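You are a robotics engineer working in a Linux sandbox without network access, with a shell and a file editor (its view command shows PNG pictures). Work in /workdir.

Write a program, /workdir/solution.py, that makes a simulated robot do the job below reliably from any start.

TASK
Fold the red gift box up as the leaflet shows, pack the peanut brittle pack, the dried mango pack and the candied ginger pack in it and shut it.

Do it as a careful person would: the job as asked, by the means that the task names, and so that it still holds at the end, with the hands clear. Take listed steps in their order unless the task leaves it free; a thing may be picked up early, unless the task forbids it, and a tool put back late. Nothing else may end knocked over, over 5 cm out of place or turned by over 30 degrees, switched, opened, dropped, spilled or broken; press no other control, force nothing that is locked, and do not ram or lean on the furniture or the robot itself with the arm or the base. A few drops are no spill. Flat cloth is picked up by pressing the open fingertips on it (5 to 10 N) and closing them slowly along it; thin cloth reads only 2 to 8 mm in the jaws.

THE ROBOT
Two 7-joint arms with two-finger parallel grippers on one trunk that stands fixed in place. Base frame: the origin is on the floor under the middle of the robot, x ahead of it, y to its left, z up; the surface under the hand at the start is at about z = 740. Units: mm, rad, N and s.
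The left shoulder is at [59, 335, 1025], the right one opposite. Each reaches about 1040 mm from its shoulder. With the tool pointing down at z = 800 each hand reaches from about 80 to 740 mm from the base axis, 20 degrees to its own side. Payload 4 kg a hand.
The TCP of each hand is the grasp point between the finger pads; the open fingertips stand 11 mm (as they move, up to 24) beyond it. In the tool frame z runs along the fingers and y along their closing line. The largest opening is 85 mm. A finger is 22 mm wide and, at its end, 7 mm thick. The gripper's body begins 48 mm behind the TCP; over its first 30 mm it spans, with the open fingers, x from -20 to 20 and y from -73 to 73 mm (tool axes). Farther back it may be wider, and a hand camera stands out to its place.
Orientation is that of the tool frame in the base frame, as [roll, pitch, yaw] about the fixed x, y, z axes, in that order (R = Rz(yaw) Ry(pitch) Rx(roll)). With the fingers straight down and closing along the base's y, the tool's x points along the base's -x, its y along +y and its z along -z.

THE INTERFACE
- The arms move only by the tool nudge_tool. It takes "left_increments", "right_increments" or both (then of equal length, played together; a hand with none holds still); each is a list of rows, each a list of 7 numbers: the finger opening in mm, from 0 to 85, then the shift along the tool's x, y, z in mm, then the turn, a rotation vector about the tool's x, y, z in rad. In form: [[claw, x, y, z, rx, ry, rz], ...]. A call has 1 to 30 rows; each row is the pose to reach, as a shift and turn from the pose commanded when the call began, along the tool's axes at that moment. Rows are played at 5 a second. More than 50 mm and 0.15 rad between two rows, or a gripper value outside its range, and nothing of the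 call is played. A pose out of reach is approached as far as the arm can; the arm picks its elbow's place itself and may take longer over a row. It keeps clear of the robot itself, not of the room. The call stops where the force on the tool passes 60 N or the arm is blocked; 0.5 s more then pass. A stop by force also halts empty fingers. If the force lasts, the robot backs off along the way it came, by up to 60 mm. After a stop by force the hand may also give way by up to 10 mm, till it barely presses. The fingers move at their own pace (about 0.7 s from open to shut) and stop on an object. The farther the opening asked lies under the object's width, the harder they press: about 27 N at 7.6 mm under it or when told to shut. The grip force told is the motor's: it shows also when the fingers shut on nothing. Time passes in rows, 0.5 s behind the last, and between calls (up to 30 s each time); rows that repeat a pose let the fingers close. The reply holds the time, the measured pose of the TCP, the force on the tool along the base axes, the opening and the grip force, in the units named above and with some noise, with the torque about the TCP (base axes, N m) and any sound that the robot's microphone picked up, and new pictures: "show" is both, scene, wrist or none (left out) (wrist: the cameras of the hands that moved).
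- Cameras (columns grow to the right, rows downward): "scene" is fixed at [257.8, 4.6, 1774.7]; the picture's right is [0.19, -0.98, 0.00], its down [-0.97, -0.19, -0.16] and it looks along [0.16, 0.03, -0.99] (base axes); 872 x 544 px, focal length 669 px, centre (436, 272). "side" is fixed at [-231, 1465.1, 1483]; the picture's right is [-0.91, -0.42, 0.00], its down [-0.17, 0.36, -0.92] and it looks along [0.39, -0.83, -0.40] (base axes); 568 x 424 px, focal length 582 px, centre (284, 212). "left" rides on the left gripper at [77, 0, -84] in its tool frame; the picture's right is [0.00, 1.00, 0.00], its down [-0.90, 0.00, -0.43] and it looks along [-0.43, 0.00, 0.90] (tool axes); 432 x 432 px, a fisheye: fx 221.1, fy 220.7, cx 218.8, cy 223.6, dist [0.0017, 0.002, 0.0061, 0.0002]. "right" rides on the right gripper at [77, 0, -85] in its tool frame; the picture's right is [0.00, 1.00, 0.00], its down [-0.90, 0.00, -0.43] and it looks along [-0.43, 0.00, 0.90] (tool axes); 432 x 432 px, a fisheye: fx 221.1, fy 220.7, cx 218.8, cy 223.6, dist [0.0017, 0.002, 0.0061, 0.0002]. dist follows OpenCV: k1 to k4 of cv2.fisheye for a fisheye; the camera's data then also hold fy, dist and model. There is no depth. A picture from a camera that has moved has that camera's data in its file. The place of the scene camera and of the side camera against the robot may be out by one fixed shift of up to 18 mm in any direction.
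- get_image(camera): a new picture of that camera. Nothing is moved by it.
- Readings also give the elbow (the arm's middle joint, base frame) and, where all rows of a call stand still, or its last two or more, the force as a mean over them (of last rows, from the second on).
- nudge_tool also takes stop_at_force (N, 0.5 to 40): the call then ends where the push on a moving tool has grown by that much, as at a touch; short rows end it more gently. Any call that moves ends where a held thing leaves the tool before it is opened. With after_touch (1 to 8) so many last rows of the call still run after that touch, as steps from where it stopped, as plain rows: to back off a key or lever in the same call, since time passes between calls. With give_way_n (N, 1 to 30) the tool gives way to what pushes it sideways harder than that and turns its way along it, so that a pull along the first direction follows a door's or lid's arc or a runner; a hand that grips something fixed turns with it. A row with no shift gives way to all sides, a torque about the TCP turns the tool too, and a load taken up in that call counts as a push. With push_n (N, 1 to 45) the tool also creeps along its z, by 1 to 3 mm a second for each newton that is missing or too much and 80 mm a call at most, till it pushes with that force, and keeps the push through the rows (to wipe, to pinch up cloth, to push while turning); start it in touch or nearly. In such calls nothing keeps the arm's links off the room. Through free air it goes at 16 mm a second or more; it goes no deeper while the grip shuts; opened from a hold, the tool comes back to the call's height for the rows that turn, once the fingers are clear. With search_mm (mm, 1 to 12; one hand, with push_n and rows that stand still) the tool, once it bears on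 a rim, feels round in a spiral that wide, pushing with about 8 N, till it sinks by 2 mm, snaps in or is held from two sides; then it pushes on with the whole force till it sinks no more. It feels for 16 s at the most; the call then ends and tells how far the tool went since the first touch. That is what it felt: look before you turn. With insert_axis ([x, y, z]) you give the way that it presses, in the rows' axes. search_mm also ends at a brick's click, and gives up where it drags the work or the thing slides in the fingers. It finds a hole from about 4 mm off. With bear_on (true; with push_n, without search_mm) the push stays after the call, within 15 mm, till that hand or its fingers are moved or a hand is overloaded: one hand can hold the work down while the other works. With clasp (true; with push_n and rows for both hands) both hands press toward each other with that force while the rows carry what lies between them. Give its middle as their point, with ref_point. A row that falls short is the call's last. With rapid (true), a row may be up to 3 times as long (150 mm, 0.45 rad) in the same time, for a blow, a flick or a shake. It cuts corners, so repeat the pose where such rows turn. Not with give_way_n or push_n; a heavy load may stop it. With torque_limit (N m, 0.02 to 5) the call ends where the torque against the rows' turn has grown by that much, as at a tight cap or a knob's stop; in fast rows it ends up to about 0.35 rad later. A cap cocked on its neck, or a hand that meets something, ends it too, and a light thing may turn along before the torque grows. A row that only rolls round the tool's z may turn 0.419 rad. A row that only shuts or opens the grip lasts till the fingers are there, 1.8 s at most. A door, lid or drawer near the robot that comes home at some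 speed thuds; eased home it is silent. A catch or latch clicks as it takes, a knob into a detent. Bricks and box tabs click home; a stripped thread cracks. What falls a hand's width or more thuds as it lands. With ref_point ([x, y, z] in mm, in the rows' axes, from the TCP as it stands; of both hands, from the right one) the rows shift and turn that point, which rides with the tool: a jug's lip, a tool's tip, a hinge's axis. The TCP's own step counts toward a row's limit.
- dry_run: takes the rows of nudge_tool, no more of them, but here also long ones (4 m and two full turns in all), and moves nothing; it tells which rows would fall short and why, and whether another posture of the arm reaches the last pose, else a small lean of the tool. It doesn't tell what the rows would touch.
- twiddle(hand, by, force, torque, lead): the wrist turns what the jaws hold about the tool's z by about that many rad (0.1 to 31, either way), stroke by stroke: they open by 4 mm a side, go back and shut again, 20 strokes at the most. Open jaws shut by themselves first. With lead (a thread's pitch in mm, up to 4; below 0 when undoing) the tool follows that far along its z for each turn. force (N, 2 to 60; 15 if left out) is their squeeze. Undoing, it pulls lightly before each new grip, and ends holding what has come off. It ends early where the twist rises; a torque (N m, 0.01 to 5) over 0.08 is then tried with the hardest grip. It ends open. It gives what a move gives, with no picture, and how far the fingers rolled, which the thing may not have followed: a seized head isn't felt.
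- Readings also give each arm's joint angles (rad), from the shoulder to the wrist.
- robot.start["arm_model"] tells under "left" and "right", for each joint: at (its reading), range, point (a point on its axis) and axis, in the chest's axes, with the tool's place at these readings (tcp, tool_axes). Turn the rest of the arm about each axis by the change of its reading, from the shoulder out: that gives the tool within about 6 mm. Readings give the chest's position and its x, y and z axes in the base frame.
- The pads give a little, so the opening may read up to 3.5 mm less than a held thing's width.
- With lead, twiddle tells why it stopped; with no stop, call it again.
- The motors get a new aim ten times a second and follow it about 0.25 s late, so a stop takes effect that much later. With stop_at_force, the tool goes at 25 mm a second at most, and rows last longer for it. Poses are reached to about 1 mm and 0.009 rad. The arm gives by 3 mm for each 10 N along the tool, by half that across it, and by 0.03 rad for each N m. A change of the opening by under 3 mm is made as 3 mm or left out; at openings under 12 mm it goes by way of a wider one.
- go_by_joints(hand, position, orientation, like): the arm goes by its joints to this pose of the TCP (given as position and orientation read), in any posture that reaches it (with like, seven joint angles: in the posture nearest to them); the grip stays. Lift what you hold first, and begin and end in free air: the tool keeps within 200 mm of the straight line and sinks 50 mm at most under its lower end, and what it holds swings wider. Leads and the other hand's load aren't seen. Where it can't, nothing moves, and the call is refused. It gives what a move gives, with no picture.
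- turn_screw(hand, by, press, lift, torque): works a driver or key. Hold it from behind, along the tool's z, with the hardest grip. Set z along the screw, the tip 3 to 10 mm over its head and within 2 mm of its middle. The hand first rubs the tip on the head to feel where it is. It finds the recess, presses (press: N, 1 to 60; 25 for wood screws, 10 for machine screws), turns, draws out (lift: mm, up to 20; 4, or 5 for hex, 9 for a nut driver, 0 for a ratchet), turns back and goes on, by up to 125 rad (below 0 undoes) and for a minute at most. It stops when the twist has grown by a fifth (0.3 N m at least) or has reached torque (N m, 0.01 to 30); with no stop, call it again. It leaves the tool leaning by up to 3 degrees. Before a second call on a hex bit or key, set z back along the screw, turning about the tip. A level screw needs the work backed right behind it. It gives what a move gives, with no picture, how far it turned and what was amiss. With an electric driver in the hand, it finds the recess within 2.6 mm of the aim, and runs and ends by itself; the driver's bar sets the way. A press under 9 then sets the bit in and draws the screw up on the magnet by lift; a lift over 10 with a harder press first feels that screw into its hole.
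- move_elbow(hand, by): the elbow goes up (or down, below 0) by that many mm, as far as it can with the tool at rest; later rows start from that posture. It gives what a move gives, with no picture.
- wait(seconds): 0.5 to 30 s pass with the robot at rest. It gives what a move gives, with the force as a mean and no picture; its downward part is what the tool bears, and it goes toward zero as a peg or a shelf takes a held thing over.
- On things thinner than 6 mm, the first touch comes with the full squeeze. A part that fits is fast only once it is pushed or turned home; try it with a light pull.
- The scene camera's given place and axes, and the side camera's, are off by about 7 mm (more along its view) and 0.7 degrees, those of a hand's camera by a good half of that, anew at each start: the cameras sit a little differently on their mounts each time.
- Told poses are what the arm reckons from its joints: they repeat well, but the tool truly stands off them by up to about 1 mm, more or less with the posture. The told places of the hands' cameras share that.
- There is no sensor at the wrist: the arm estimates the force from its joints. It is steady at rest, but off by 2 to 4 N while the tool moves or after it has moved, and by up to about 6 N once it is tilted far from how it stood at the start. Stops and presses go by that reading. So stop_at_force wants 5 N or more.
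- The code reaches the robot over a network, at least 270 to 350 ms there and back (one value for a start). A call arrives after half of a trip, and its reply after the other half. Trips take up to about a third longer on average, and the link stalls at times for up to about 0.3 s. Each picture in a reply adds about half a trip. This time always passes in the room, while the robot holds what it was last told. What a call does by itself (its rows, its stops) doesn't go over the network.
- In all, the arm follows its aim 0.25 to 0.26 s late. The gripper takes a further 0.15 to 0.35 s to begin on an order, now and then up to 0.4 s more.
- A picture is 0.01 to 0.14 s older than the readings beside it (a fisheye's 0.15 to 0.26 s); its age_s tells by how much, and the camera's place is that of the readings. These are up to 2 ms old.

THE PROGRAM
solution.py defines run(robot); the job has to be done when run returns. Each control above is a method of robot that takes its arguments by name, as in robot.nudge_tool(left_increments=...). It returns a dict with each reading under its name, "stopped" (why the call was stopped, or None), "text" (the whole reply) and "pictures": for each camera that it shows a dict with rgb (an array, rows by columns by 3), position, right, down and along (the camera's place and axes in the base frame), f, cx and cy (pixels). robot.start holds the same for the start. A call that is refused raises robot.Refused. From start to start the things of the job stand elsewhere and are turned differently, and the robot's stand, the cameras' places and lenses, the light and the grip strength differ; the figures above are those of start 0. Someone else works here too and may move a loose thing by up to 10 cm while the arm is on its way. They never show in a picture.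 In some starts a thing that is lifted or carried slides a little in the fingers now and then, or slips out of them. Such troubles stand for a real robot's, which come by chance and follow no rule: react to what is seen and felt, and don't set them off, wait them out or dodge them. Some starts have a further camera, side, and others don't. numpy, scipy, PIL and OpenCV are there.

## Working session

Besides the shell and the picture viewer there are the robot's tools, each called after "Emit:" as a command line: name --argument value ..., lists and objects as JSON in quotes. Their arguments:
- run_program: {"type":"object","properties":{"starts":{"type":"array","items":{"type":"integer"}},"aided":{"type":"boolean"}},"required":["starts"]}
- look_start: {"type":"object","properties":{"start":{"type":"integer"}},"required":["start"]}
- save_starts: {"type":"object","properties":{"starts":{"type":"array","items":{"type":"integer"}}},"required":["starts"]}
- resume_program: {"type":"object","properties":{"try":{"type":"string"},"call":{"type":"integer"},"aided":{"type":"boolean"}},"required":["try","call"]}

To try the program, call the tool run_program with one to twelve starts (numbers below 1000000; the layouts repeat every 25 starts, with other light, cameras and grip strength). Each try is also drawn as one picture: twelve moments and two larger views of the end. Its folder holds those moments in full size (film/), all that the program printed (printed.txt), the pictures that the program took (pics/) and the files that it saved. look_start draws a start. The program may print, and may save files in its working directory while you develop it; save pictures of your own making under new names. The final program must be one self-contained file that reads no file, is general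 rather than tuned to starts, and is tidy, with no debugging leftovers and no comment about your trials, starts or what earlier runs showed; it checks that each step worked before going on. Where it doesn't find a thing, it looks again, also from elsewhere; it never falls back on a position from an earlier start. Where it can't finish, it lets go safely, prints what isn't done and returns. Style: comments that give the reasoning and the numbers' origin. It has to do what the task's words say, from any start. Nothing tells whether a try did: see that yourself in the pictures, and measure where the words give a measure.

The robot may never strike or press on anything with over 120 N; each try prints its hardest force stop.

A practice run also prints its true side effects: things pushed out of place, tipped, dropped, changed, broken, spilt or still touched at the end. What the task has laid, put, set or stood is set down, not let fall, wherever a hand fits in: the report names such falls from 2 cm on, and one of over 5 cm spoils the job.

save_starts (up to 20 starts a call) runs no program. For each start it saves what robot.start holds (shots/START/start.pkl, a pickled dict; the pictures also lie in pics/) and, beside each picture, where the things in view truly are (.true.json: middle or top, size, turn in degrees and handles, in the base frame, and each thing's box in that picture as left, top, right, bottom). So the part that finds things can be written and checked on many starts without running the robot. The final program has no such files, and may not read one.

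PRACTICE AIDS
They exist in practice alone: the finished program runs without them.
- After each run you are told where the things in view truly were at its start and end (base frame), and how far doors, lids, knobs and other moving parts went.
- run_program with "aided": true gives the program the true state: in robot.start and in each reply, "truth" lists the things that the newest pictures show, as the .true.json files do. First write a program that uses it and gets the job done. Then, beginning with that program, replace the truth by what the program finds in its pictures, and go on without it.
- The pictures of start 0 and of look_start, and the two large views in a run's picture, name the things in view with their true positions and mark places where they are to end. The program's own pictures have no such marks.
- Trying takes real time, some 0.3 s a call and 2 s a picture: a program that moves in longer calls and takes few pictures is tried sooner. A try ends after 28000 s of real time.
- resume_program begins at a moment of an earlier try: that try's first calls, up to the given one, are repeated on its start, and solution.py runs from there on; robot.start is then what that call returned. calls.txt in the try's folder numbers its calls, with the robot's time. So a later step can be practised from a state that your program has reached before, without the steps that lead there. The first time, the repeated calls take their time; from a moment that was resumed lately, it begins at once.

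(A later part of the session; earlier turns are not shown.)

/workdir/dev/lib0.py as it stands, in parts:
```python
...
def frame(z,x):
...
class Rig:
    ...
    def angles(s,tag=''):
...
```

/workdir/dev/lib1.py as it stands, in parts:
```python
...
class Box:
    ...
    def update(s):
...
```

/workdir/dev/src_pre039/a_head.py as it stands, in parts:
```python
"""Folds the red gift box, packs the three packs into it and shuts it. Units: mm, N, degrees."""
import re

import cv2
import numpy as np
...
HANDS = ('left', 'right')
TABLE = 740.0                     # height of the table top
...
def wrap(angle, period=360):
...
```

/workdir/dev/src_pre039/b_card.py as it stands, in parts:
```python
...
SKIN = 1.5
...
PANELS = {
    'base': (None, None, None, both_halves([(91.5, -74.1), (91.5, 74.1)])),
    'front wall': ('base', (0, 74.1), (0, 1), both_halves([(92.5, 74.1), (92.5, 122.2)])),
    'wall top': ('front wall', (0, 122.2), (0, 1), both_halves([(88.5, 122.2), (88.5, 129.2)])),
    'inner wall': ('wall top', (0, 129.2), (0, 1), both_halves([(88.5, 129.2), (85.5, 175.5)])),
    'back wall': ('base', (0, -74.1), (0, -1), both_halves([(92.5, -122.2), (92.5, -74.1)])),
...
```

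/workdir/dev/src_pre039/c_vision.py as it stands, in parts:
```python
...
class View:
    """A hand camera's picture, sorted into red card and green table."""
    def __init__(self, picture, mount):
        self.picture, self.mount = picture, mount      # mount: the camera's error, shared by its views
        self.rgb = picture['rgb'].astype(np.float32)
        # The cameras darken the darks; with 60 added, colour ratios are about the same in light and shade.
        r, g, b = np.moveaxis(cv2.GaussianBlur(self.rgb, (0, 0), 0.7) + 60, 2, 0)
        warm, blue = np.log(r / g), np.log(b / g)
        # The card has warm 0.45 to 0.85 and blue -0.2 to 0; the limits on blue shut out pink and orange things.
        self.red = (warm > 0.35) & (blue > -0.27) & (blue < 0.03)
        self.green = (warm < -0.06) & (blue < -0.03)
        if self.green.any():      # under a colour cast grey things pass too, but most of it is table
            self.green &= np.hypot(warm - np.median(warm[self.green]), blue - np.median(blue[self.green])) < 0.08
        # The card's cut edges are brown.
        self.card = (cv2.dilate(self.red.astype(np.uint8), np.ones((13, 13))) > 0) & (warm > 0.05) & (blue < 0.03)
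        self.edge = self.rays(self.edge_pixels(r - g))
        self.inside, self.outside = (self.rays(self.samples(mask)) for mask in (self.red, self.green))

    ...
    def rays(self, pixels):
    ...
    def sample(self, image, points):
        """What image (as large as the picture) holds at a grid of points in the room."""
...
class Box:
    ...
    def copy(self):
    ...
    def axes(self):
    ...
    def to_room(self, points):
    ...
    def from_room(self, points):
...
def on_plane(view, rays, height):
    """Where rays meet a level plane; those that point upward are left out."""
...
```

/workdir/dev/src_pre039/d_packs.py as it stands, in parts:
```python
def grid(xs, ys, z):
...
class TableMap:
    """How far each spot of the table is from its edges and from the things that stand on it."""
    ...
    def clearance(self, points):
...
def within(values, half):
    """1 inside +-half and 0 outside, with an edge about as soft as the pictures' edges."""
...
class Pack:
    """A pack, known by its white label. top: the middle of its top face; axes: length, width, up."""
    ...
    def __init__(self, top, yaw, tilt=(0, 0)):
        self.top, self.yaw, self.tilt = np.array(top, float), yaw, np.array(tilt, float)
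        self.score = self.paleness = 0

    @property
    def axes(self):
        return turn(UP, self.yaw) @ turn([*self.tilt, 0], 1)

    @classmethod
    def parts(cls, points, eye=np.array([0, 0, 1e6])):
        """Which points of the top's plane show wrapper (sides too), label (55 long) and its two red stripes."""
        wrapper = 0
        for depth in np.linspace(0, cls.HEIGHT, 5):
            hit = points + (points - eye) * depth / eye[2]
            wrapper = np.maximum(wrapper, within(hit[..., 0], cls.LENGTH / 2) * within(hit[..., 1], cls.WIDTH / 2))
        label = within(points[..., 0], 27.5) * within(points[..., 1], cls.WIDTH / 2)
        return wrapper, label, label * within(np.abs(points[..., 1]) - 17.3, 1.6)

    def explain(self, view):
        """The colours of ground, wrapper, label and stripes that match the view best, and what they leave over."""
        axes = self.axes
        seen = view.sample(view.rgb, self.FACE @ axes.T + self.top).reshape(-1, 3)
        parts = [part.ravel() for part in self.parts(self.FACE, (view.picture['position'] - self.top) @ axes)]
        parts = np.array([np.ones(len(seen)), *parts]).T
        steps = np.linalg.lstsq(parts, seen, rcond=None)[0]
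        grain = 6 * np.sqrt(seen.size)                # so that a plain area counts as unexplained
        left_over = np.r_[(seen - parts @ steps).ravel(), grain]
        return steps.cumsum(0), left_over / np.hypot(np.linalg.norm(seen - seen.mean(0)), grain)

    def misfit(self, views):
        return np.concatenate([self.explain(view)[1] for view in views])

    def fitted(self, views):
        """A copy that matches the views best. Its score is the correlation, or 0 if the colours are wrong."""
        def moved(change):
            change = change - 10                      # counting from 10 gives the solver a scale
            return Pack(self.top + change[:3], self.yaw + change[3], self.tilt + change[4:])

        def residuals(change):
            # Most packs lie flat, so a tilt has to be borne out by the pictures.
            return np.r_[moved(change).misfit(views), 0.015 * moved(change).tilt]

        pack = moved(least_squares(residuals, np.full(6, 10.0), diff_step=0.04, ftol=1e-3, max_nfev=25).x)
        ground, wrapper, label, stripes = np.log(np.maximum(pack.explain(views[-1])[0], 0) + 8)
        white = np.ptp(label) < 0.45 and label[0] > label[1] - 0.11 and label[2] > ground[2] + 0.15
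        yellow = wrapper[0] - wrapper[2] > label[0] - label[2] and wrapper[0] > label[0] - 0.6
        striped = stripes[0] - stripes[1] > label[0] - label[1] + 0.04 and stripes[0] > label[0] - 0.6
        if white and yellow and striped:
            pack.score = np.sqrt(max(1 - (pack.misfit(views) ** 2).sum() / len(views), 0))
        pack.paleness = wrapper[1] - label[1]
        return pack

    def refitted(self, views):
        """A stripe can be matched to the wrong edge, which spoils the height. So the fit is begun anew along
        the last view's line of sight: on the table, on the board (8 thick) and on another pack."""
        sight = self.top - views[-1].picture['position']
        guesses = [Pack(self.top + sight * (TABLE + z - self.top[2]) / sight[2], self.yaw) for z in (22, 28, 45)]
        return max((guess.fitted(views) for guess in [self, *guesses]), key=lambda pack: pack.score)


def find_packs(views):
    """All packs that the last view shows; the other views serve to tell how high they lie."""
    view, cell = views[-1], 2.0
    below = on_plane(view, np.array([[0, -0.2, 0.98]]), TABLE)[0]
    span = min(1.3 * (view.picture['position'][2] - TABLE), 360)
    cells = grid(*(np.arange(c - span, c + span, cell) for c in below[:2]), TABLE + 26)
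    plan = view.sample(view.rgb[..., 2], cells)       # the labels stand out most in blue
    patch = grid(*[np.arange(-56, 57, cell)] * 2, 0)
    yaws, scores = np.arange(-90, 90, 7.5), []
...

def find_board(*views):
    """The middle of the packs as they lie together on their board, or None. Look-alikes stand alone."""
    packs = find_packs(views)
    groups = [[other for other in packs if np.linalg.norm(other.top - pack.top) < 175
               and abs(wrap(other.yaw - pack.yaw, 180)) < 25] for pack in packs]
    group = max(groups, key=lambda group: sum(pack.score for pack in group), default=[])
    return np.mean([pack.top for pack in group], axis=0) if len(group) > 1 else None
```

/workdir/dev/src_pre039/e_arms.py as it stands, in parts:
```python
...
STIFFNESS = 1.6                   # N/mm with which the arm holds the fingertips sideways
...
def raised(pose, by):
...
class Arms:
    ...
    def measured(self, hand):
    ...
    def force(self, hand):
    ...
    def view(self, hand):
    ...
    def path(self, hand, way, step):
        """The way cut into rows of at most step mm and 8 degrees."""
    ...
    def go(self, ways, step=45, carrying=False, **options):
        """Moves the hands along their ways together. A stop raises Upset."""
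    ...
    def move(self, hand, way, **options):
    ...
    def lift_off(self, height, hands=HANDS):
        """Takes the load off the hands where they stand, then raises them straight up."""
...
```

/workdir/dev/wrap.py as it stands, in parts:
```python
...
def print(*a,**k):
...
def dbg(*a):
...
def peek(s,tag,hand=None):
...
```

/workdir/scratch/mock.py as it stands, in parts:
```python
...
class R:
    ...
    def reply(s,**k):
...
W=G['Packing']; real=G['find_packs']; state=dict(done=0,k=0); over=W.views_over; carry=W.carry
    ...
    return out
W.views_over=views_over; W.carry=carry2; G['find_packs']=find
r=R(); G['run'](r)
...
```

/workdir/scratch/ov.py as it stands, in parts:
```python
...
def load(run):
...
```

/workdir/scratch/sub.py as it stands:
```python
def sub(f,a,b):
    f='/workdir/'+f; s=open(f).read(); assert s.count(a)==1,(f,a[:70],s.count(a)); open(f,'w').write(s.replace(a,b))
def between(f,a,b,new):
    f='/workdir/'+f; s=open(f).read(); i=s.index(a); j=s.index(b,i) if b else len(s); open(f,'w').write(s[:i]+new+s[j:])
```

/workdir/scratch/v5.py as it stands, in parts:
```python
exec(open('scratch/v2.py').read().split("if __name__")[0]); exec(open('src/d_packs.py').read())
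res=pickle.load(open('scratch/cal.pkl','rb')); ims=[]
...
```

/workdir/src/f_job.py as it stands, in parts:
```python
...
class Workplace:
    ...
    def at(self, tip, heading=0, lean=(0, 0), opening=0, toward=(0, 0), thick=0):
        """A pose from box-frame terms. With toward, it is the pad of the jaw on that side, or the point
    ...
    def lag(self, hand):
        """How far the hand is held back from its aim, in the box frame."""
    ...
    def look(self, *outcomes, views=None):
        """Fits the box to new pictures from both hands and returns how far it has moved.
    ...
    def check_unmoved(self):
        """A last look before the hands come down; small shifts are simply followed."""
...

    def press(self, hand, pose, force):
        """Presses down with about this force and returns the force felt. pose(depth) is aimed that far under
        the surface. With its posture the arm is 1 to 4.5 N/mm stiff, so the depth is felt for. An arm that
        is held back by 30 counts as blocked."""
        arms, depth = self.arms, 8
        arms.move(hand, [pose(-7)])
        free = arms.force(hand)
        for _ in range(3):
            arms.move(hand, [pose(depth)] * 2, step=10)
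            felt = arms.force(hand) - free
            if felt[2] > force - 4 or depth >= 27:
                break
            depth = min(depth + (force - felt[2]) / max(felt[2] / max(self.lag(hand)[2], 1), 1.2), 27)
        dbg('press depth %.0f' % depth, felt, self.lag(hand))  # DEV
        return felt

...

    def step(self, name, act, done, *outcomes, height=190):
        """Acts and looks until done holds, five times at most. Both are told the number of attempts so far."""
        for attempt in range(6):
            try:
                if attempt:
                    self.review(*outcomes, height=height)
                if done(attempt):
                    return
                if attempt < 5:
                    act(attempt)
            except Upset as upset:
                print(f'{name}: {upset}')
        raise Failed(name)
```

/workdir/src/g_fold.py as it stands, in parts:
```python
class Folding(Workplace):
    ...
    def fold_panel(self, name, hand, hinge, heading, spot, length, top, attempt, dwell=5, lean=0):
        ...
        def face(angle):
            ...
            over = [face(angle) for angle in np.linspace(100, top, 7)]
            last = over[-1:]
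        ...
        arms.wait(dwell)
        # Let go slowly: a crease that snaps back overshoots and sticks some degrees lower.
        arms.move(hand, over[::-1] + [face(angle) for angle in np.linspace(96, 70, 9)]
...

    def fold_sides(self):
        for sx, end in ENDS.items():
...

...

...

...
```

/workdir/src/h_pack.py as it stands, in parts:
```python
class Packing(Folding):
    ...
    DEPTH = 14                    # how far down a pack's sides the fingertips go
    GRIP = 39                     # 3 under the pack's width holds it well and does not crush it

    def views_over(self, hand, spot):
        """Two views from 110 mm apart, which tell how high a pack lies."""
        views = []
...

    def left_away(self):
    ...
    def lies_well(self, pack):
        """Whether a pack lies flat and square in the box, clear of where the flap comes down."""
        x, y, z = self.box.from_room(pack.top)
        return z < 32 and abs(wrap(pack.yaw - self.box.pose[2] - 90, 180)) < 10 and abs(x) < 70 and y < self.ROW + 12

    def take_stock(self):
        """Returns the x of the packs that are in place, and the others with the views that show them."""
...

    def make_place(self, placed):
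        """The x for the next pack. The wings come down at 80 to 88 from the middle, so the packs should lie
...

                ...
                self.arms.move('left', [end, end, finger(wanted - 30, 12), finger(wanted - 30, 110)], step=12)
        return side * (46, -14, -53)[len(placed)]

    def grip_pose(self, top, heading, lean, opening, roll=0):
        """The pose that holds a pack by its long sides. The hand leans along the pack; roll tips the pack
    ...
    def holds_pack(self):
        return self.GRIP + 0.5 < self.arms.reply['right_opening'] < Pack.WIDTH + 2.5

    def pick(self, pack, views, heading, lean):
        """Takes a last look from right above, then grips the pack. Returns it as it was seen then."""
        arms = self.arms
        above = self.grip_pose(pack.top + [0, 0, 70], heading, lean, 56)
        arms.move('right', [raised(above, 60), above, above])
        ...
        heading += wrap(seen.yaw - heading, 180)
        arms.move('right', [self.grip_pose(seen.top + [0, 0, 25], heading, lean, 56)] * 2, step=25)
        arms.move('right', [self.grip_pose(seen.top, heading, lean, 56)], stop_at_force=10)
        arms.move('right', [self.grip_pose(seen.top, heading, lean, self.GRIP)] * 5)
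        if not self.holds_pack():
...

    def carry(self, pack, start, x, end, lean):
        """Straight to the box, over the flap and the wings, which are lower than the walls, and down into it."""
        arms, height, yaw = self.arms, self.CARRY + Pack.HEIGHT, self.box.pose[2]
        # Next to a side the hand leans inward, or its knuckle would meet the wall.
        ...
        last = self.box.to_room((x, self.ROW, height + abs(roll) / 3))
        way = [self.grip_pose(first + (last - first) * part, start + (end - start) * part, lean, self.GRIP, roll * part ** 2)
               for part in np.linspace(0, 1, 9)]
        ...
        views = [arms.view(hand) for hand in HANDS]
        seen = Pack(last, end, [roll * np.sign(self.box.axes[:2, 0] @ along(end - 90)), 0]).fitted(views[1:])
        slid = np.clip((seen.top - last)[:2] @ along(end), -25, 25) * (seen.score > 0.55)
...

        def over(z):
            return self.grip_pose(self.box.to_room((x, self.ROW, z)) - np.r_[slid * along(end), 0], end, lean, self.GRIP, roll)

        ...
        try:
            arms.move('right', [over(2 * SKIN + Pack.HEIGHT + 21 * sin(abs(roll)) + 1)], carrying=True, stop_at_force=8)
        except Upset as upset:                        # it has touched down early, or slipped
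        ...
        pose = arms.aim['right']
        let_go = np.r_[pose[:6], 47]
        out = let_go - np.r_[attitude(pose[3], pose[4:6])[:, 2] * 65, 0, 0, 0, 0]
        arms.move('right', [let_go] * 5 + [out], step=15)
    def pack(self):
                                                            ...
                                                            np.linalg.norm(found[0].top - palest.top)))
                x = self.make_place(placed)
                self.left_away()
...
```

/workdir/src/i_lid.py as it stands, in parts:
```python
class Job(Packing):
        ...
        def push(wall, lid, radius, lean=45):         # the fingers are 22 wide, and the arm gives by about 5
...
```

```bash
cd /workdir && PYTHONPATH=scratch python3 - <<'EOF'
from sub import *
F='src/f_job.py'
between(F,"    def press(self","    def step(self",'''    def press(self, hand, pose, force, push=(0, 0)):
        """Presses down with about this force. pose(depth) is aimed that far under the surface; with its posture
        the arm is 1 to 4.5 N/mm stiff, so the depth is felt for. From about 30 on, the arm counts as blocked.
        push: the force that the work will put on the card."""
        arms, depth = self.arms, 8
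        arms.move(hand, [pose(-7)])
        free = arms.force(hand)
        for _ in range(3):
            arms.move(hand, [pose(depth)] * 2, step=10)
            felt = arms.force(hand) - free
            if felt[2] > force - 4 or depth >= 28:
                break
            depth = min(depth + (force - felt[2]) / max(felt[2] / max(self.lag(hand)[2], 1), 1.2), 28)
        dbg('press depth %.0f' % depth, felt, self.lag(hand))  # DEV
        # Pressing down bends the arm sideways too. Take that force off and lean against half the push.
        shift = (felt[:2] - self.box.axes[:2, :2] @ push / 2) / STIFFNESS
        try:
            arms.move(hand, [arms.aim[hand] + np.r_[shift, 0, 0, 0, 0, 0]] * 2)
        except Upset:                                 # at full stretch it is blocked sooner
            arms.move(hand, [pose(depth * 0.75)] * 2, step=10)

    def hold(self, hand, spot, other_way, push=(0, 0), height=3, force=35):
        """Pins the card down at spot while the other hand goes its way to the work."""
        other, side = HANDS[hand == 'left'], 1 if hand == self.front else -1

        def above(z, back=0):                         # leant by 28 degrees, out of the other hand's way
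            return self.at((spot[0], spot[1] + side * back, z + 3), 0, (0, side * 28))

        self.arms.go({hand: [above(120, 20), above(height + 70)], other: other_way})
        self.check_unmoved()
        self.press(hand, lambda depth: above(height - depth, max(depth / 4, 0)), force, push)
        if spot[1] < PANELS['lid'][1][1]:             # under the finger the lid lies flat
            self.box.angles.update({'back wall': 0, 'lid': 0})
        self.look()

''')
G='src/g_fold.py'
between(G,"        # Let go slowly","    def fold_sides",'''        # A crease has a band of friction. If it snaps back it sticks at the band's low end, so it is pushed
        # over a little once more, and let go slowly till it is 12 under where it will rest.
        back = [face(angle) for angle in (90, 104, 118, *np.linspace(108, 0.6 * (top - 12) - 12, 12))]
        if 'wing' in name: arms.move(hand, over[::-1], step=14); self.peek('at 100', hand); over = []  # DEV
        arms.move(hand, over[::-1] + back + [back[-1] + np.r_[self.box.axes @ (*out * 5, 45), 0, 0, 0, 0]], step=14)
        if 'wing' in name: self.peek('let go', hand)  # DEV

''')
V='src/c_vision.py'
sub(V,"        self.edge = self.rays(","        self.wrapper = (warm > 0) & (r > 160) & ~self.card      # anything else that is bright and warm\n        self.edge = self.rays(")
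EOF
cat scratch/ov.py scratch/evpack.py
```

```text
"""overlay: ov.py run_dir call [call...] ; draws masks edges for pictures with those call numbers"""
import sys,pickle,glob
exec(''.join(open(f).read() for f in sorted(glob.glob('/workdir/src/[a-d]*.py'))))
def load(run):
    D=pickle.load(open(f'/workdir/runs/{run}/data.pkl','rb'))
    for p in D['pics']: p['pic']['rgb']=cv2.imdecode(p['pic']['rgb'],1)
    return D
def draw(v,box=None):
    im=v.picture['rgb'][:,:,::-1].copy()
    if box is not None:
        for f in v.pixels(box.to_room(folded(box.angles)))[::2]: cv2.polylines(im,[f.round().astype(np.int32)],True,(255,255,0),1)
    for u,w in v.edge_pixels(v.rgb[...,0]-v.rgb[...,1]): im[int(round(w)),int(round(u))]=(0,255,255)
    for u,w in v.samples(v.green): im[int(w),int(u)]=(255,0,0)
    return im
if __name__=='__main__':
    ims=[]
    for a in sys.argv[1:]:
        if '_' in a: D=load(a); continue
        p=[p for p in D['pics'] if p['n']==int(a)][0]; im=draw(View(p['pic'],D['mounts'][p['cam']])); cv2.putText(im,a+p['cam'][0],(5,20),0,0.6,(0,255,255),2); ims.append(im)
    k=3 if len(ims)>4 or len(ims)==3 else 2
    while len(ims)%k: ims.append(ims[0]*0)
    cv2.imwrite('/workdir/scratch/m.png',np.vstack([np.hstack(ims[i:i+k]) for i in range(0,len(ims),k)]))
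import sys,os; os.environ['OMP_NUM_THREADS']='1'; os.environ['OPENBLAS_NUM_THREADS']='1'; sys.path.insert(0,'/workdir/scratch')
from ov import *
import multiprocessing as mp, time
cv2.setNumThreads(1); np.set_printoptions(precision=1,suppress=True,linewidth=150)
def one(run):
    D=load(run); ck=dict(l.split()[:2] for l in open(f'/workdir/runs/{run}/cks.txt')); out=[]
    if 'pack' not in ck: return out
    P=[p for p in D['pics'] if int(ck['pack'])<p['n']<int(ck.get('close_box',9999))][:44]
    for a,b in zip(P,P[1:]):
        d=np.subtract(a['pic']['position'],b['pic']['position'])
        if a['cam']!=b['cam'] or abs(d[1]-110)>6 or abs(d[0])>6: continue
        V=[View(p['pic'],D['mounts'][p['cam']]) for p in (a,b)]; t0=time.time(); F=find_packs(V); dt=time.time()-t0
        T={t['name']:t for t in b['truth'] if 'pack' in t['name']}; used=set()
        for n,t in T.items():
            c=np.add(t['centre'],[0,0,10]); off=np.hypot(*(c[:2]-np.array(b['pic']['position'][:2])-[0,55]))
            f=min(F,key=lambda f:np.linalg.norm(f.top-c),default=None)
            if f is not None and np.linalg.norm(f.top-c)<30: used.add(id(f)); out.append((run,b['n'],n[:4],'ok',f.top-c,wrap(f.yaw-t['yaw'],180),f.score,dt,t.get('tilt')))
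            elif off<150: out.append((run,b['n'],n[:4],'miss',c,0,0,dt,t.get('tilt')))
        out+=[(run,b['n'],'','false',f.top,0,f.score,dt,0) for f in F if id(f) not in used]
    return out
if __name__=='__main__':
    runs=[r.split('/')[-1] for a in sys.argv[1:] for r in sorted(glob.glob('/workdir/runs/'+a))]
    with mp.Pool(2) as pool: R=sum(pool.map(one,runs,1),[])
    ok=[r for r in R if r[3]=='ok']; print(len(ok),'xy',np.percentile([np.hypot(*r[4][:2]) for r in ok],[50,90,100]),'z',np.percentile([r[4][2] for r in ok],[0,10,50,90,100]),'yaw',np.percentile([abs(r[5]) for r in ok],[50,90,100]),'score %.2f'%min(r[6] for r in ok),'t %.1f'%np.mean([r[7] for r in R]))
    for r in [r for r in R if r[3]!='ok']+sorted(ok,key=lambda r:-np.linalg.norm(r[4]))[:6]: print(*r[:5],'%.2f'%r[6],r[8])
```

```bash
cd /workdir && PYTHONPATH=scratch python3 - <<'EOF'
from sub import *
D='src/d_packs.py'
between(D,"    @classmethod\n    def parts","    def refitted",'''    @classmethod
    def outline(cls, points, eye):
        """Which points of the top's plane show the pack, its sides included, to an eye in the pack's frame."""
        hits = [points + (points - eye) * depth / eye[2] for depth in np.linspace(0, cls.HEIGHT, 5)]
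        return np.max([within(hit[..., 0], cls.LENGTH / 2) * within(hit[..., 1], cls.WIDTH / 2) for hit in hits], axis=0)

    @classmethod
    def parts(cls, points, eye=np.array([0, 0, 1e6])):
        """The wrapper, the label (55 long) and its two red stripes."""
        label = within(points[..., 0], 27.5) * within(points[..., 1], cls.WIDTH / 2)
        return cls.outline(points, eye), label, label * within(np.abs(points[..., 1]) - 17.3, 1.6)

    def image(self, view):
        return view.rgb

    def explain(self, view):
        """The colours of the ground and of each part that match the view best, and what they leave over."""
        axes = self.axes
        seen = view.sample(self.image(view), self.FACE @ axes.T + self.top).reshape(self.FACE[..., 0].size, -1)
        parts = [part.ravel() for part in self.parts(self.FACE, (view.picture['position'] - self.top) @ axes)]
        parts = np.array([np.ones(len(seen)), *parts]).T
        steps = np.linalg.lstsq(parts, seen, rcond=None)[0]
        grain = 6 * np.sqrt(seen.size)                # so that a plain area counts as unexplained
        left_over = np.r_[(seen - parts @ steps).ravel(), grain]
        return steps.cumsum(0), left_over / np.hypot(np.linalg.norm(seen - seen.mean(0)), grain)

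    def misfit(self, views):
        return np.concatenate([self.explain(view)[1] for view in views])

    def looks_right(self, views):
        ground, wrapper, label, stripes = np.log(np.maximum(self.explain(views[-1])[0], 0) + 8)
        self.paleness = wrapper[1] - label[1]
        white = np.ptp(label) < 0.45 and label[0] > label[1] - 0.11 and label[2] > ground[2] + 0.15
        yellow = wrapper[0] - wrapper[2] > label[0] - label[2] and wrapper[0] > label[0] - 0.6
        return white and yellow and stripes[0] - stripes[1] > label[0] - label[1] + 0.04 and stripes[0] > label[0] - 0.6

    def fitted(self, views):
        """A copy that matches the views best. Its score is the correlation, or 0 if the colours are wrong."""
        def moved(change):
            change = change - 10                      # counting from 10 gives the solver a scale
            return type(self)(self.top + change[:3], self.yaw + change[3], self.tilt + change[4:])

        def residuals(change):
            # Most packs lie flat, so a tilt has to be borne out by the pictures.
            return np.r_[moved(change).misfit(views), 0.015 * moved(change).tilt]

        pack = moved(least_squares(residuals, np.full(6, 10.0), diff_step=0.04, ftol=1e-3, max_nfev=25).x)
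        if pack.looks_right(views):
            pack.score = np.sqrt(max(1 - (pack.misfit(views) ** 2).sum() / len(views), 0))
        return pack

''')
sub(D,"guesses = [Pack(self.top + sight * (TABLE + z - self.top[2]) / sight[2], self.yaw) for z in (22, 28, 45)]",
 "guesses = [type(self)(self.top + sight * (TABLE + self.HEIGHT + rise - self.top[2]) / sight[2], self.yaw)\n                   for rise in (2, 8, 25)]")
sub(D,"def find_packs(views):",'''class UpsideDown(Pack):
    """A pack that has slipped and fallen so that it shows no label. It is known by its outline."""
    FACE = grid(np.arange(-64, 64.1, 2), np.arange(-40, 40.1, 2), 0)

    @classmethod
    def parts(cls, points, eye):
        return [cls.outline(points, eye)]

    def image(self, view):
        return cv2.blur(view.wrapper * np.float32(255), (3, 3))

    def looks_right(self, views):
        return all(self.explain(view)[0][1] > 190 for view in views)


class OnEdge(UpsideDown):
    """A pack that has fallen on one of its long sides. So it still fits under the lid."""
    WIDTH, HEIGHT = 20, 42


def find_packs(views):''')
sub(D,"def find_board(",'''def find_tumbled(views, allowed, known):
    """A pack without a label, in a list of one or none. allowed(points): where it may be; known: the other packs."""
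    below = on_plane(views[-1], np.array([[0, -0.2, 0.98]]), TABLE)[0]
    cells = grid(*(np.arange(c - 200, c + 200, 2.0) for c in below[:2]), TABLE + 15)
    plan = np.min([view.sample(view.wrapper, cells) for view in views], axis=0) * allowed(cells)
    for pack in known:
        plan *= (np.abs((cells - pack.top) @ pack.axes)[..., :2] > [Pack.LENGTH / 2 + 6, Pack.WIDTH / 2 + 6]).any(-1)
    # Opening by 14 mm takes away the card's cut edges.
    count, parts, stats, _ = cv2.connectedComponentsWithStats(
        cv2.morphologyEx((plan > 0.5).astype(np.uint8), cv2.MORPH_OPEN, np.ones((7, 7))))
    fits = []
    for part in range(1, count):
        points = cells[parts == part][:, :2]
        if 250 < len(points) < 2000:                  # at 4 mm2 a cell, its faces cover 525 and 1100
            length = np.linalg.svd(points - points.mean(0), full_matrices=False)[2][0]
            fits += [kind([*points.mean(0), TABLE + kind.HEIGHT + 2], np.degrees(np.arctan2(*length[::-1]))).fitted(views)
                     for kind in (OnEdge, UpsideDown)]
    fits = [fit for fit in fits if fit.score > 0.6 and -8 < fit.top[2] - fit.HEIGHT - TABLE < 32]
    return sorted(fits, key=lambda fit: -fit.score)[:1]


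def find_board(''')
EOF
cat > scratch/evtumb.py <<'EOF'
import sys,os; sys.path.insert(0,'/workdir/scratch')
from ov import *
import time
np.set_printoptions(precision=1,suppress=True,linewidth=150)
for run in [r.split('/')[-1] for a in sys.argv[1:] for r in sorted(glob.glob('/workdir/runs/'+a))]:
    D=load(run); ck=dict(l.split()[:2] for l in open(f'/workdir/runs/{run}/cks.txt'))
    if 'pack' not in ck: continue
    d=pickle.load(open(f'/workdir/runs/{run}/ck_pack.pkl','rb')); table=TableMap.__new__(TableMap); table.__dict__.update(d['table'])
    P=[p for p in D['pics'] if int(ck['pack'])<p['n']<int(ck.get('close_box',9999))][:40]; n=0
    for a,b in zip(P,P[1:]):
        d=np.subtract(a['pic']['position'],b['pic']['position'])
        if a['cam']!=b['cam'] or abs(d[1]-110)>6 or abs(d[0])>6: continue
        V=[View(p['pic'],D['mounts'][p['cam']]) for p in (a,b)]; F=find_packs(V); t0=time.time(); G=find_tumbled(V,lambda p:table.clearance(p)>0,F); n+=1
        for g in G:
            T={t['name']:t for t in b['truth'] if 'pack' in t['name']}; t=min(T.values(),key=lambda t:np.linalg.norm(g.top-t['centre']))
            print(run,b['n'],type(g).__name__,g.top-[0,0,g.HEIGHT/2]-t['centre'],'yaw %.0f'%wrap(g.yaw-t['yaw'],180),g.tilt,'%.2f'%g.score,'t%.1f'%(time.time()-t0),t['name'][:5],t.get('tilt'))
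    print(run,n,'pairs')
EOF
python3 scratch/evtumb.py '039_*'
```

```text
039_start2 8 pairs
039_start21 6 pairs
039_start4 6 pairs
039_start5 488 OnEdge [0.1 0.7 0.8] yaw -1 [ 1.6 -3.1] 0.85 t0.5 dried 90
039_start5 16 pairs
```

```bash
cd /workdir && cat > /tmp/t.py <<'EOF'
import sys,os; sys.path.insert(0,'/workdir/scratch')
from ov import *
np.set_printoptions(precision=1,suppress=True,linewidth=150)
run='039_start5'; D=load(run); d=pickle.load(open(f'/workdir/runs/{run}/ck_pack.pkl','rb')); table=TableMap.__new__(TableMap); table.__dict__.update(d['table'])
P=[p for p in D['pics'] if 440<p['n']<505]; ims=[]
_f=Pack.fitted
def fitted(s,v):
    p=_f(s,v)
    if type(s) is not Pack: print('   ',type(s).__name__,s.top,'->',p.top,round(p.yaw),p.tilt,'%.2f'%p.score,[p.explain(x)[0].ravel().round() for x in v])
    return p
Pack.fitted=fitted
for a,b in zip(P,P[1:]):
    d=np.subtract(a['pic']['position'],b['pic']['position'])
    if a['cam']!=b['cam'] or abs(d[1]-110)>6 or abs(d[0])>6: continue
    V=[View(p['pic'],D['mounts'][p['cam']]) for p in (a,b)]; print(b['n'],b['cam'],np.round(b['pic']['position'])); find_tumbled(V,lambda p:table.clearance(p)>0,find_packs(V))
    if 448<b['n']<458:
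        for v in V: im=v.picture['rgb'][:,:,::-1].copy(); im[v.wrapper]=(255,0,255); ims.append(im)
cv2.imwrite('/workdir/scratch/m.png',np.hstack(ims[:4]))
EOF
python3 /tmp/t.py
```

```text
444 left [ 432.  233. 1013.]
449 right [ 508. -236. 1014.]
453 right [ 470.   -2. 1014.]
457 right [ 448. -347. 1014.]
461 right [ 558. -237. 1014.]
479 left [ 432.  234. 1013.]
484 right [ 508. -236. 1014.]
488 right [ 470.   -2. 1014.]
    OnEdge [445.9 -29.2 784. ] -> [462.1 -16.3 782.8] 32 [ 1.6 -3.1] 0.85 [array([ 20., 190.]), array([  4., 248.])]
    UpsideDown [445.9 -29.2 762. ] -> [457.4 -19.3 766.4] 30 [ 2.  -2.6] 0.00 [array([  6., 148.]), array([  4., 141.])]
492 right [ 449. -346. 1014.]
496 right [ 559. -236. 1014.]
501 left [ 432.  234. 1014.]
```

View /workdir/scratch/m.png

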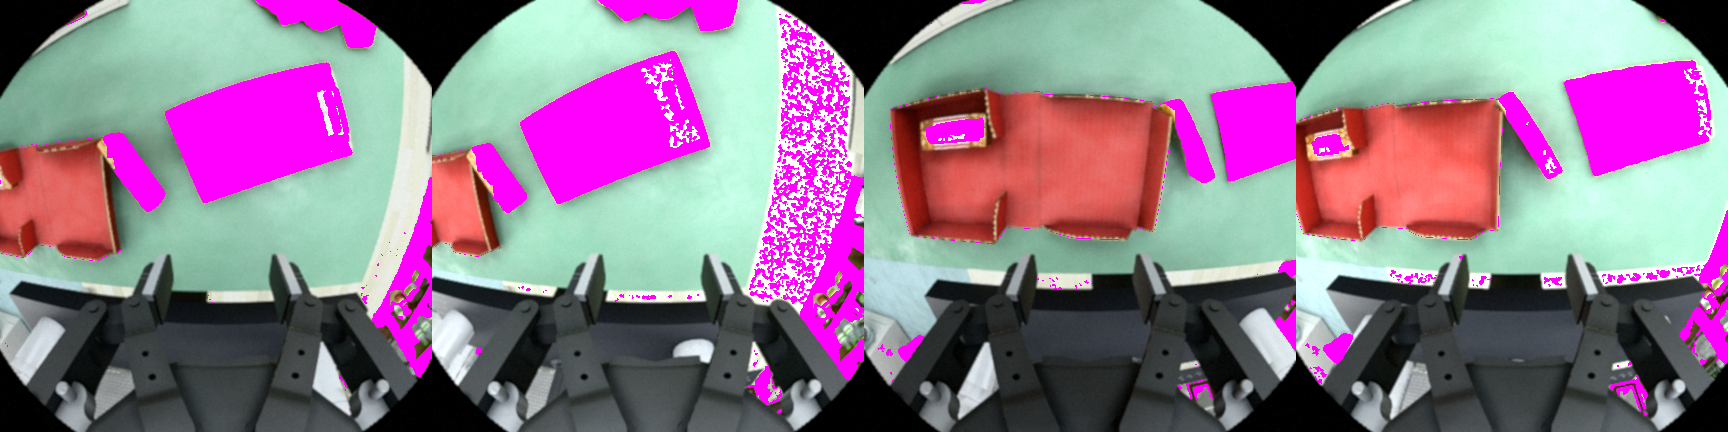

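```bash
cd /workdir && PYTHONPATH=scratch python3 - <<'EOF'
from sub import *
V='src/c_vision.py'
sub(V,"        self.wrapper = (warm > 0) & (r > 160) & ~self.card      # anything else that is bright and warm\n",
"""        # Whatever else is bright, and white to orange, may be a pack.
        self.wrapper = cv2.medianBlur(((warm > -0.04) & (r > 160) & ~self.red).astype(np.uint8), 5)
""")
D='src/d_packs.py'
sub(D,"[1] > 190 for view","[1] > 180 for view")
sub(D,"np.arange(c - 200, c + 200, 2.0)","np.arange(c - 250, c + 250, 2.0)")
EOF
python3 /tmp/t.py; python3 scratch/evtumb.py '039_*' '037_start[12]*' '036_*' | tr '\n' ';'
```

```text
444 left [ 432.  233. 1013.]
449 right [ 508. -236. 1014.]
    OnEdge [458.2 -15.6 784. ] -> [462.7 -18.6 786.2] 32 [-1.2 -1.5] 0.94 [array([ 14., 251.]), array([ 18., 249.])]
    UpsideDown [458.2 -15.6 762. ] -> [462.8 -16.  772.5] 37 [1.4 2.3] 0.84 [array([ 13., 207.]), array([ 24., 241.])]
453 right [ 470.   -2. 1014.]
    OnEdge [458.5 -21.2 784. ] -> [461.9 -17.1 783.1] 34 [ 4.6 -4.7] 0.86 [array([ 24., 214.]), array([ 10., 255.])]
    UpsideDown [458.5 -21.2 762. ] -> [460.5 -18.8 763.9] 32 [ 1.9 -0.3] 0.00 [array([ 17., 175.]), array([ 12., 157.])]
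457 right [ 448. -347. 1014.]
461 right [ 558. -237. 1014.]
    OnEdge [456.  -15.8 784. ] -> [463.  -19.3 785.8] 31 [ 0.9 -2.4] 0.93 [array([ 17., 254.]), array([ 21., 249.])]
    UpsideDown [456.  -15.8 762. ] -> [462.7 -16.5 772.5] 37 [1.7 3.3] 0.88 [array([ 12., 218.]), array([ 27., 247.])]
479 left [ 432.  234. 1013.]
484 right [ 508. -236. 1014.]
    OnEdge [458.  -15.2 784. ] -> [462.9 -18.  785.5] 33 [ 0.1 -0.6] 0.94 [array([ 14., 255.]), array([ 21., 252.])]
    UpsideDown [458.  -15.2 762. ] -> [462.4 -15.7 772.6] 36 [-0.8  2.4] 0.84 [array([ 13., 206.]), array([ 24., 241.])]
488 right [ 470.   -2. 1014.]
    OnEdge [458.  -21.6 784. ] -> [461.8 -17.2 783.1] 34 [ 4.5 -4.9] 0.86 [array([ 25., 214.]), array([ 10., 255.])]
    UpsideDown [458.  -21.6 762. ] -> [461.  -18.  764.3] 32 [ 2.6 -0. ] 0.00 [array([ 17., 175.]), array([ 12., 157.])]
492 right [ 449. -346. 1014.]
496 right [ 559. -236. 1014.]
    OnEdge [456.  -15.7 784. ] -> [462.9 -19.6 786.4] 31 [ 0.8 -2.7] 0.94 [array([ 15., 253.]), array([ 18., 250.])]
    UpsideDown [456.  -15.7 762. ] -> [463.2 -16.6 773.6] 38 [1.7 4. ] 0.88 [array([ 10., 216.]), array([ 27., 248.])]
501 left [ 432.  234. 1014.]
Still running in the background as job /tmp/bash_jobs.1000/1c1b07ae87ab (pid 4346).
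```

View /workdir/scratch/m.png

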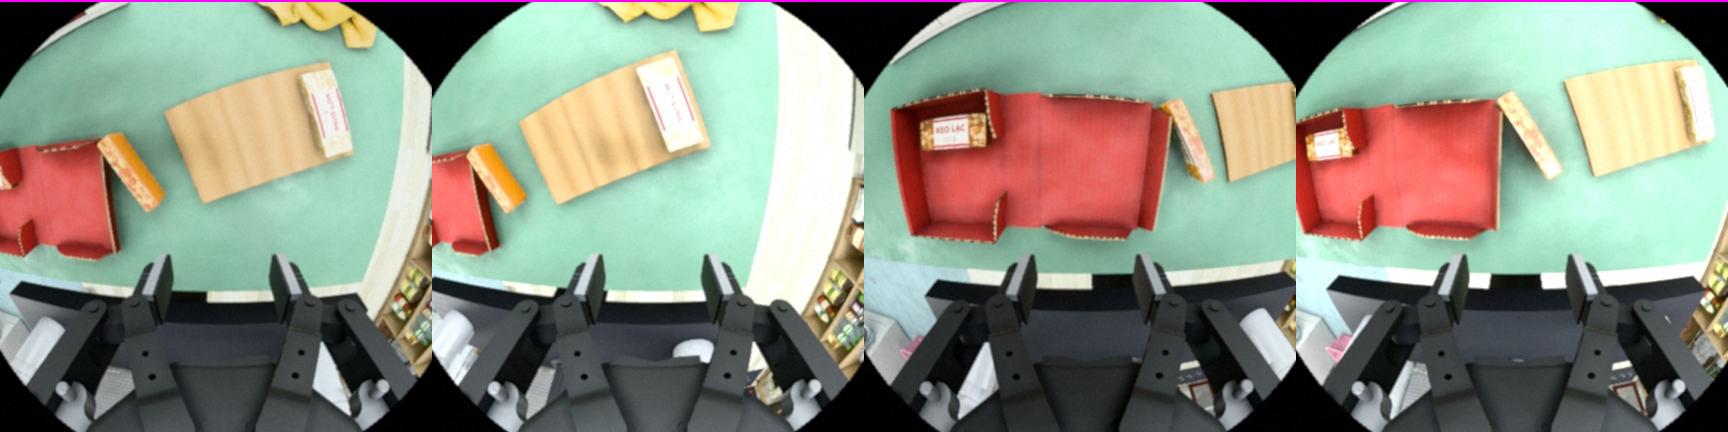

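```bash
cd /workdir && PYTHONPATH=scratch python3 - <<'EOF'
from sub import *
P='src/h_pack.py'
sub(P,"    GRIP = 39                     # 3 under the pack's width holds it well and does not crush it\n",
"    SQUEEZE = 3                   # so much under its width holds a pack well and does not crush it\n    load = None                   # the pack that the right hand has closed on\n")
sub(P,"return z < 32 and abs(","return z < pack.HEIGHT + 12 and abs(")
between(P,"    def take_stock","    def make_place",'''    def in_box(self, points):
        return np.abs(self.box.from_room(points)[..., :2]).max(-1) < 115

    def take_stock(self):
        """Returns the x of the packs that are in place, and the others with the views that show them."""
        arms, middle = self.arms, self.box.to_room((0, 0, 0))
        board = middle + [0, -470, 0] if self.board is None else self.board
        arms.lift_off(TABLE + 105)
        arms.move('right', [np.array([board[0] - 77, board[1] + 55, 930, 0, 0, 0, 60])])
        views = self.views_over('left', middle)
        self.look(views=views)
        inside = [pack for pack in find_packs(views) if self.in_box(pack.top)]
        inside += find_tumbled(views, self.in_box, inside)[:3 - len(inside)]
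        placed = sorted(self.box.from_room(pack.top)[0] for pack in inside if self.lies_well(pack))
        loose, searched = [(pack, views) for pack in inside if not self.lies_well(pack)], []
        if loose:                                     # it takes up room that another pack would need
            return placed, loose
        # A pack that has slipped lies somewhere between the board and the box.
        for spot in (board, (board + middle) / 2, board + [-60, -110, 0], board + [50, 0, 0]):
            if len(placed + loose) >= 3:
                break
            self.left_away()
            searched.append(self.views_over('right', spot))
            loose += [(pack, searched[-1]) for pack in find_packs(searched[-1])
                      if (np.linalg.norm(pack.top - board) < 200 or self.table.clearance(pack.top) > 0)
                      and all(np.linalg.norm(pack.top - other.top) > 17 for other in inside + [p for p, _ in loose])]
        if not loose:                                 # then the missing one shows no label
            loose = [(pack, views) for views in searched for pack in
                     find_tumbled(views, lambda points: (self.table.clearance(points) > 0) & ~self.in_box(points), [])]
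            return placed, sorted(loose, key=lambda found: -found[0].score)[:1]
        return placed, sorted(loose, key=lambda found: -found[0].score)[:3 - len(placed)]

''')
sub(P,"def make_place(self, placed):","def make_place(self, placed, pack):")
sub(P,"        return side * (46, -14, -53)[len(placed)]\n","        # A pack on its edge stays near the others, so that it would still clear the wing if it fell over.\n        return side * (46, -14, -30 if isinstance(pack, OnEdge) else -53)[len(placed)]\n")
sub(P,"        return self.GRIP + 0.5 < self.arms.reply['right_opening'] < Pack.WIDTH + 2.5\n","        return abs(self.arms.reply['right_opening'] - self.load.WIDTH) < self.SQUEEZE - 0.5\n")
sub(P,"        arms = self.arms\n        above = self.grip_pose(pack.top + [0, 0, 70], heading, lean, 56)","        arms, wide = self.arms, pack.WIDTH + 14\n        above = self.grip_pose(pack.top + [0, 0, 70], heading, lean, wide)")
sub(P,"heading, lean, 56)] * 2, step=25)","heading, lean, wide)] * 2, step=25)")
sub(P,"heading, lean, 56)], stop_at_force=10)","heading, lean, wide)], stop_at_force=10)\n        self.load = seen")
sub(P,"heading, lean, self.GRIP)] * 5)","heading, lean, pack.WIDTH - self.SQUEEZE)] * 5)")
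sub(P,"arms, height, yaw = self.arms, self.CARRY + Pack.HEIGHT, self.box.pose[2]","arms, height, yaw, grip = self.arms, self.CARRY + pack.HEIGHT, self.box.pose[2], pack.WIDTH - self.SQUEEZE")
sub(P,"lean, self.GRIP, roll * part ** 2)","lean, grip, roll * part ** 2)")
sub(P,"seen = Pack(last, end,","seen = type(pack)(last, end,")
sub(P,"end, lean, self.GRIP, roll)","end, lean, grip, roll)")
sub(P,"over(2 * SKIN + Pack.HEIGHT + 21","over(2 * SKIN + pack.HEIGHT + 21")
sub(P,"        let_go = np.r_[pose[:6], 47]\n","        let_go, self.load = np.r_[pose[:6], pack.WIDTH + 5], None\n")
sub(P,"x = self.make_place(placed)","x = self.make_place(placed, pack)")
between(P,"        arms = self.arms\n        pose = np.r_[arms.measured('right')",None,'''        if self.load:
            arms = self.arms
            pose = np.r_[arms.measured('right')[:6], arms.aim['right'][6]]
            if self.holds_pack():
                with suppress(Upset):                 # the touch ends the move
                    arms.move('right', [raised(pose, TABLE + self.load.HEIGHT + 6 - pose[2])], carrying=True, stop_at_force=8)
            wide, self.load = self.load.WIDTH + 10, None
            arms.move('right', [np.r_[arms.aim['right'][:6], wide]] * 4)
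''')
sub('src/a_head.py',"import re\n","import re\nfrom contextlib import suppress\n")
sub('scratch/mock.py',"W.views_over=views_over;","G['find_tumbled']=lambda *a:[]; W.views_over=views_over;")
EOF
cat /tmp/bash_jobs.1000/1c1b07ae87ab/stdout | tail -1; cat /tmp/bash_jobs.1000/1c1b07ae87ab/rc
```

```text
501 left [ 432.  234. 1014.]cat: /tmp/bash_jobs.1000/1c1b07ae87ab/rc: No such file or directory
```

```bash
cat /tmp/bash_jobs.1000/1c1b07ae87ab/stdout | tail -20; cd /workdir; wc -l src/*; cat scratch/build.sh
```

```text
453 right [ 470.   -2. 1014.]
    OnEdge [458.5 -21.2 784. ] -> [461.9 -17.1 783.1] 34 [ 4.6 -4.7] 0.86 [array([ 24., 214.]), array([ 10., 255.])]
    UpsideDown [458.5 -21.2 762. ] -> [460.5 -18.8 763.9] 32 [ 1.9 -0.3] 0.00 [array([ 17., 175.]), array([ 12., 157.])]
457 right [ 448. -347. 1014.]
461 right [ 558. -237. 1014.]
    OnEdge [456.  -15.8 784. ] -> [463.  -19.3 785.8] 31 [ 0.9 -2.4] 0.93 [array([ 17., 254.]), array([ 21., 249.])]
    UpsideDown [456.  -15.8 762. ] -> [462.7 -16.5 772.5] 37 [1.7 3.3] 0.88 [array([ 12., 218.]), array([ 27., 247.])]
479 left [ 432.  234. 1013.]
484 right [ 508. -236. 1014.]
    OnEdge [458.  -15.2 784. ] -> [462.9 -18.  785.5] 33 [ 0.1 -0.6] 0.94 [array([ 14., 255.]), array([ 21., 252.])]
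    UpsideDown [458.  -15.2 762. ] -> [462.4 -15.7 772.6] 36 [-0.8  2.4] 0.84 [array([ 13., 206.]), array([ 24., 241.])]
488 right [ 470.   -2. 1014.]
    OnEdge [458.  -21.6 784. ] -> [461.8 -17.2 783.1] 34 [ 4.5 -4.9] 0.86 [array([ 25., 214.]), array([ 10., 255.])]
    UpsideDown [458.  -21.6 762. ] -> [461.  -18.  764.3] 32 [ 2.6 -0. ] 0.00 [array([ 17., 175.]), array([ 12., 157.])]
492 right [ 449. -346. 1014.]
496 right [ 559. -236. 1014.]
    OnEdge [456.  -15.7 784. ] -> [462.9 -19.6 786.4] 31 [ 0.8 -2.7] 0.94 [array([ 15., 253.]), array([ 18., 250.])]
    UpsideDown [456.  -15.7 762. ] -> [463.2 -16.6 773.6] 38 [1.7 4. ] 0.88 [array([ 10., 216.]), array([ 27., 248.])]
501 left [ 432.  234. 1014.]
039_start2 8 pairs;039_start21 6 pairs;039_start4 6 pairs;039_start5 449 OnEdge [ 0.7 -1.6  4.2] yaw -1 [-1.2 -1.5] 0.94 t0.2 dried 90;039_start5 453 OnEdge [-0.1 -0.1  1.1] yaw 1 [ 4.6 -4.7] 0.86 t0.2 dried 90;039_start5 461 OnEdge [ 1.  -2.3  3.8] yaw -2 [ 0.9 -2.4] 0.93 t0.3 dried 90;039_start5 484 OnEdge [ 0.9 -1.   3.5] yaw -0 [ 0.1 -0.6] 0.94 t0.3 dried 90;039_start5 488 OnEdge [-0.2 -0.2  1.1] yaw 1 [ 4.5 -4.9] 0.86 t0.3 dried 90;039_start5 496 OnEdge [ 0.9 -2.6  4.4] yaw -2 [ 0.8 -2.7] 0.94 t0.3 dried 90;039_start5 506 OnEdge [ 0.3 -1.5  4. ] yaw -1 [-1.1 -2. ] 0.93 t0.3 dried 90;039_start5 16 pairs;037_start13 6 pairs;037_start16 6 pairs;037_start18 6 pairs;037_start2 6 pairs;037_start21 11 pairs;036_start0 10 pairs;036_start13 6 pairs;036_start2 8 pairs;036_start20 8 pairs;036_start21 6 pairs;036_start22 6 pairs;   37 src/a_head.py
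   57 src/b_card.py
  158 src/c_vision.py
  204 src/d_packs.py
  124 src/e_arms.py
  222 src/f_job.py
  238 src/g_fold.py
  191 src/h_pack.py
  139 src/i_lid.py
 1370 total
#!/bin/bash
# usage: build.sh final | build.sh dev [until] [run step]
cd /workdir
if [ "$1" = final ]; then cat src/*.py | grep -v "# DEV$" > solution.py
else R=None; [ -n "$3" ] && R="('$3','$4')"; { cat src/*.py; echo "UNTIL='$2'; RESUME=$R"; cat dev/wrap.py; } > solution.py; fi
python3 -c "import ast;ast.parse(open('solution.py').read())" && wc -l solution.py
```

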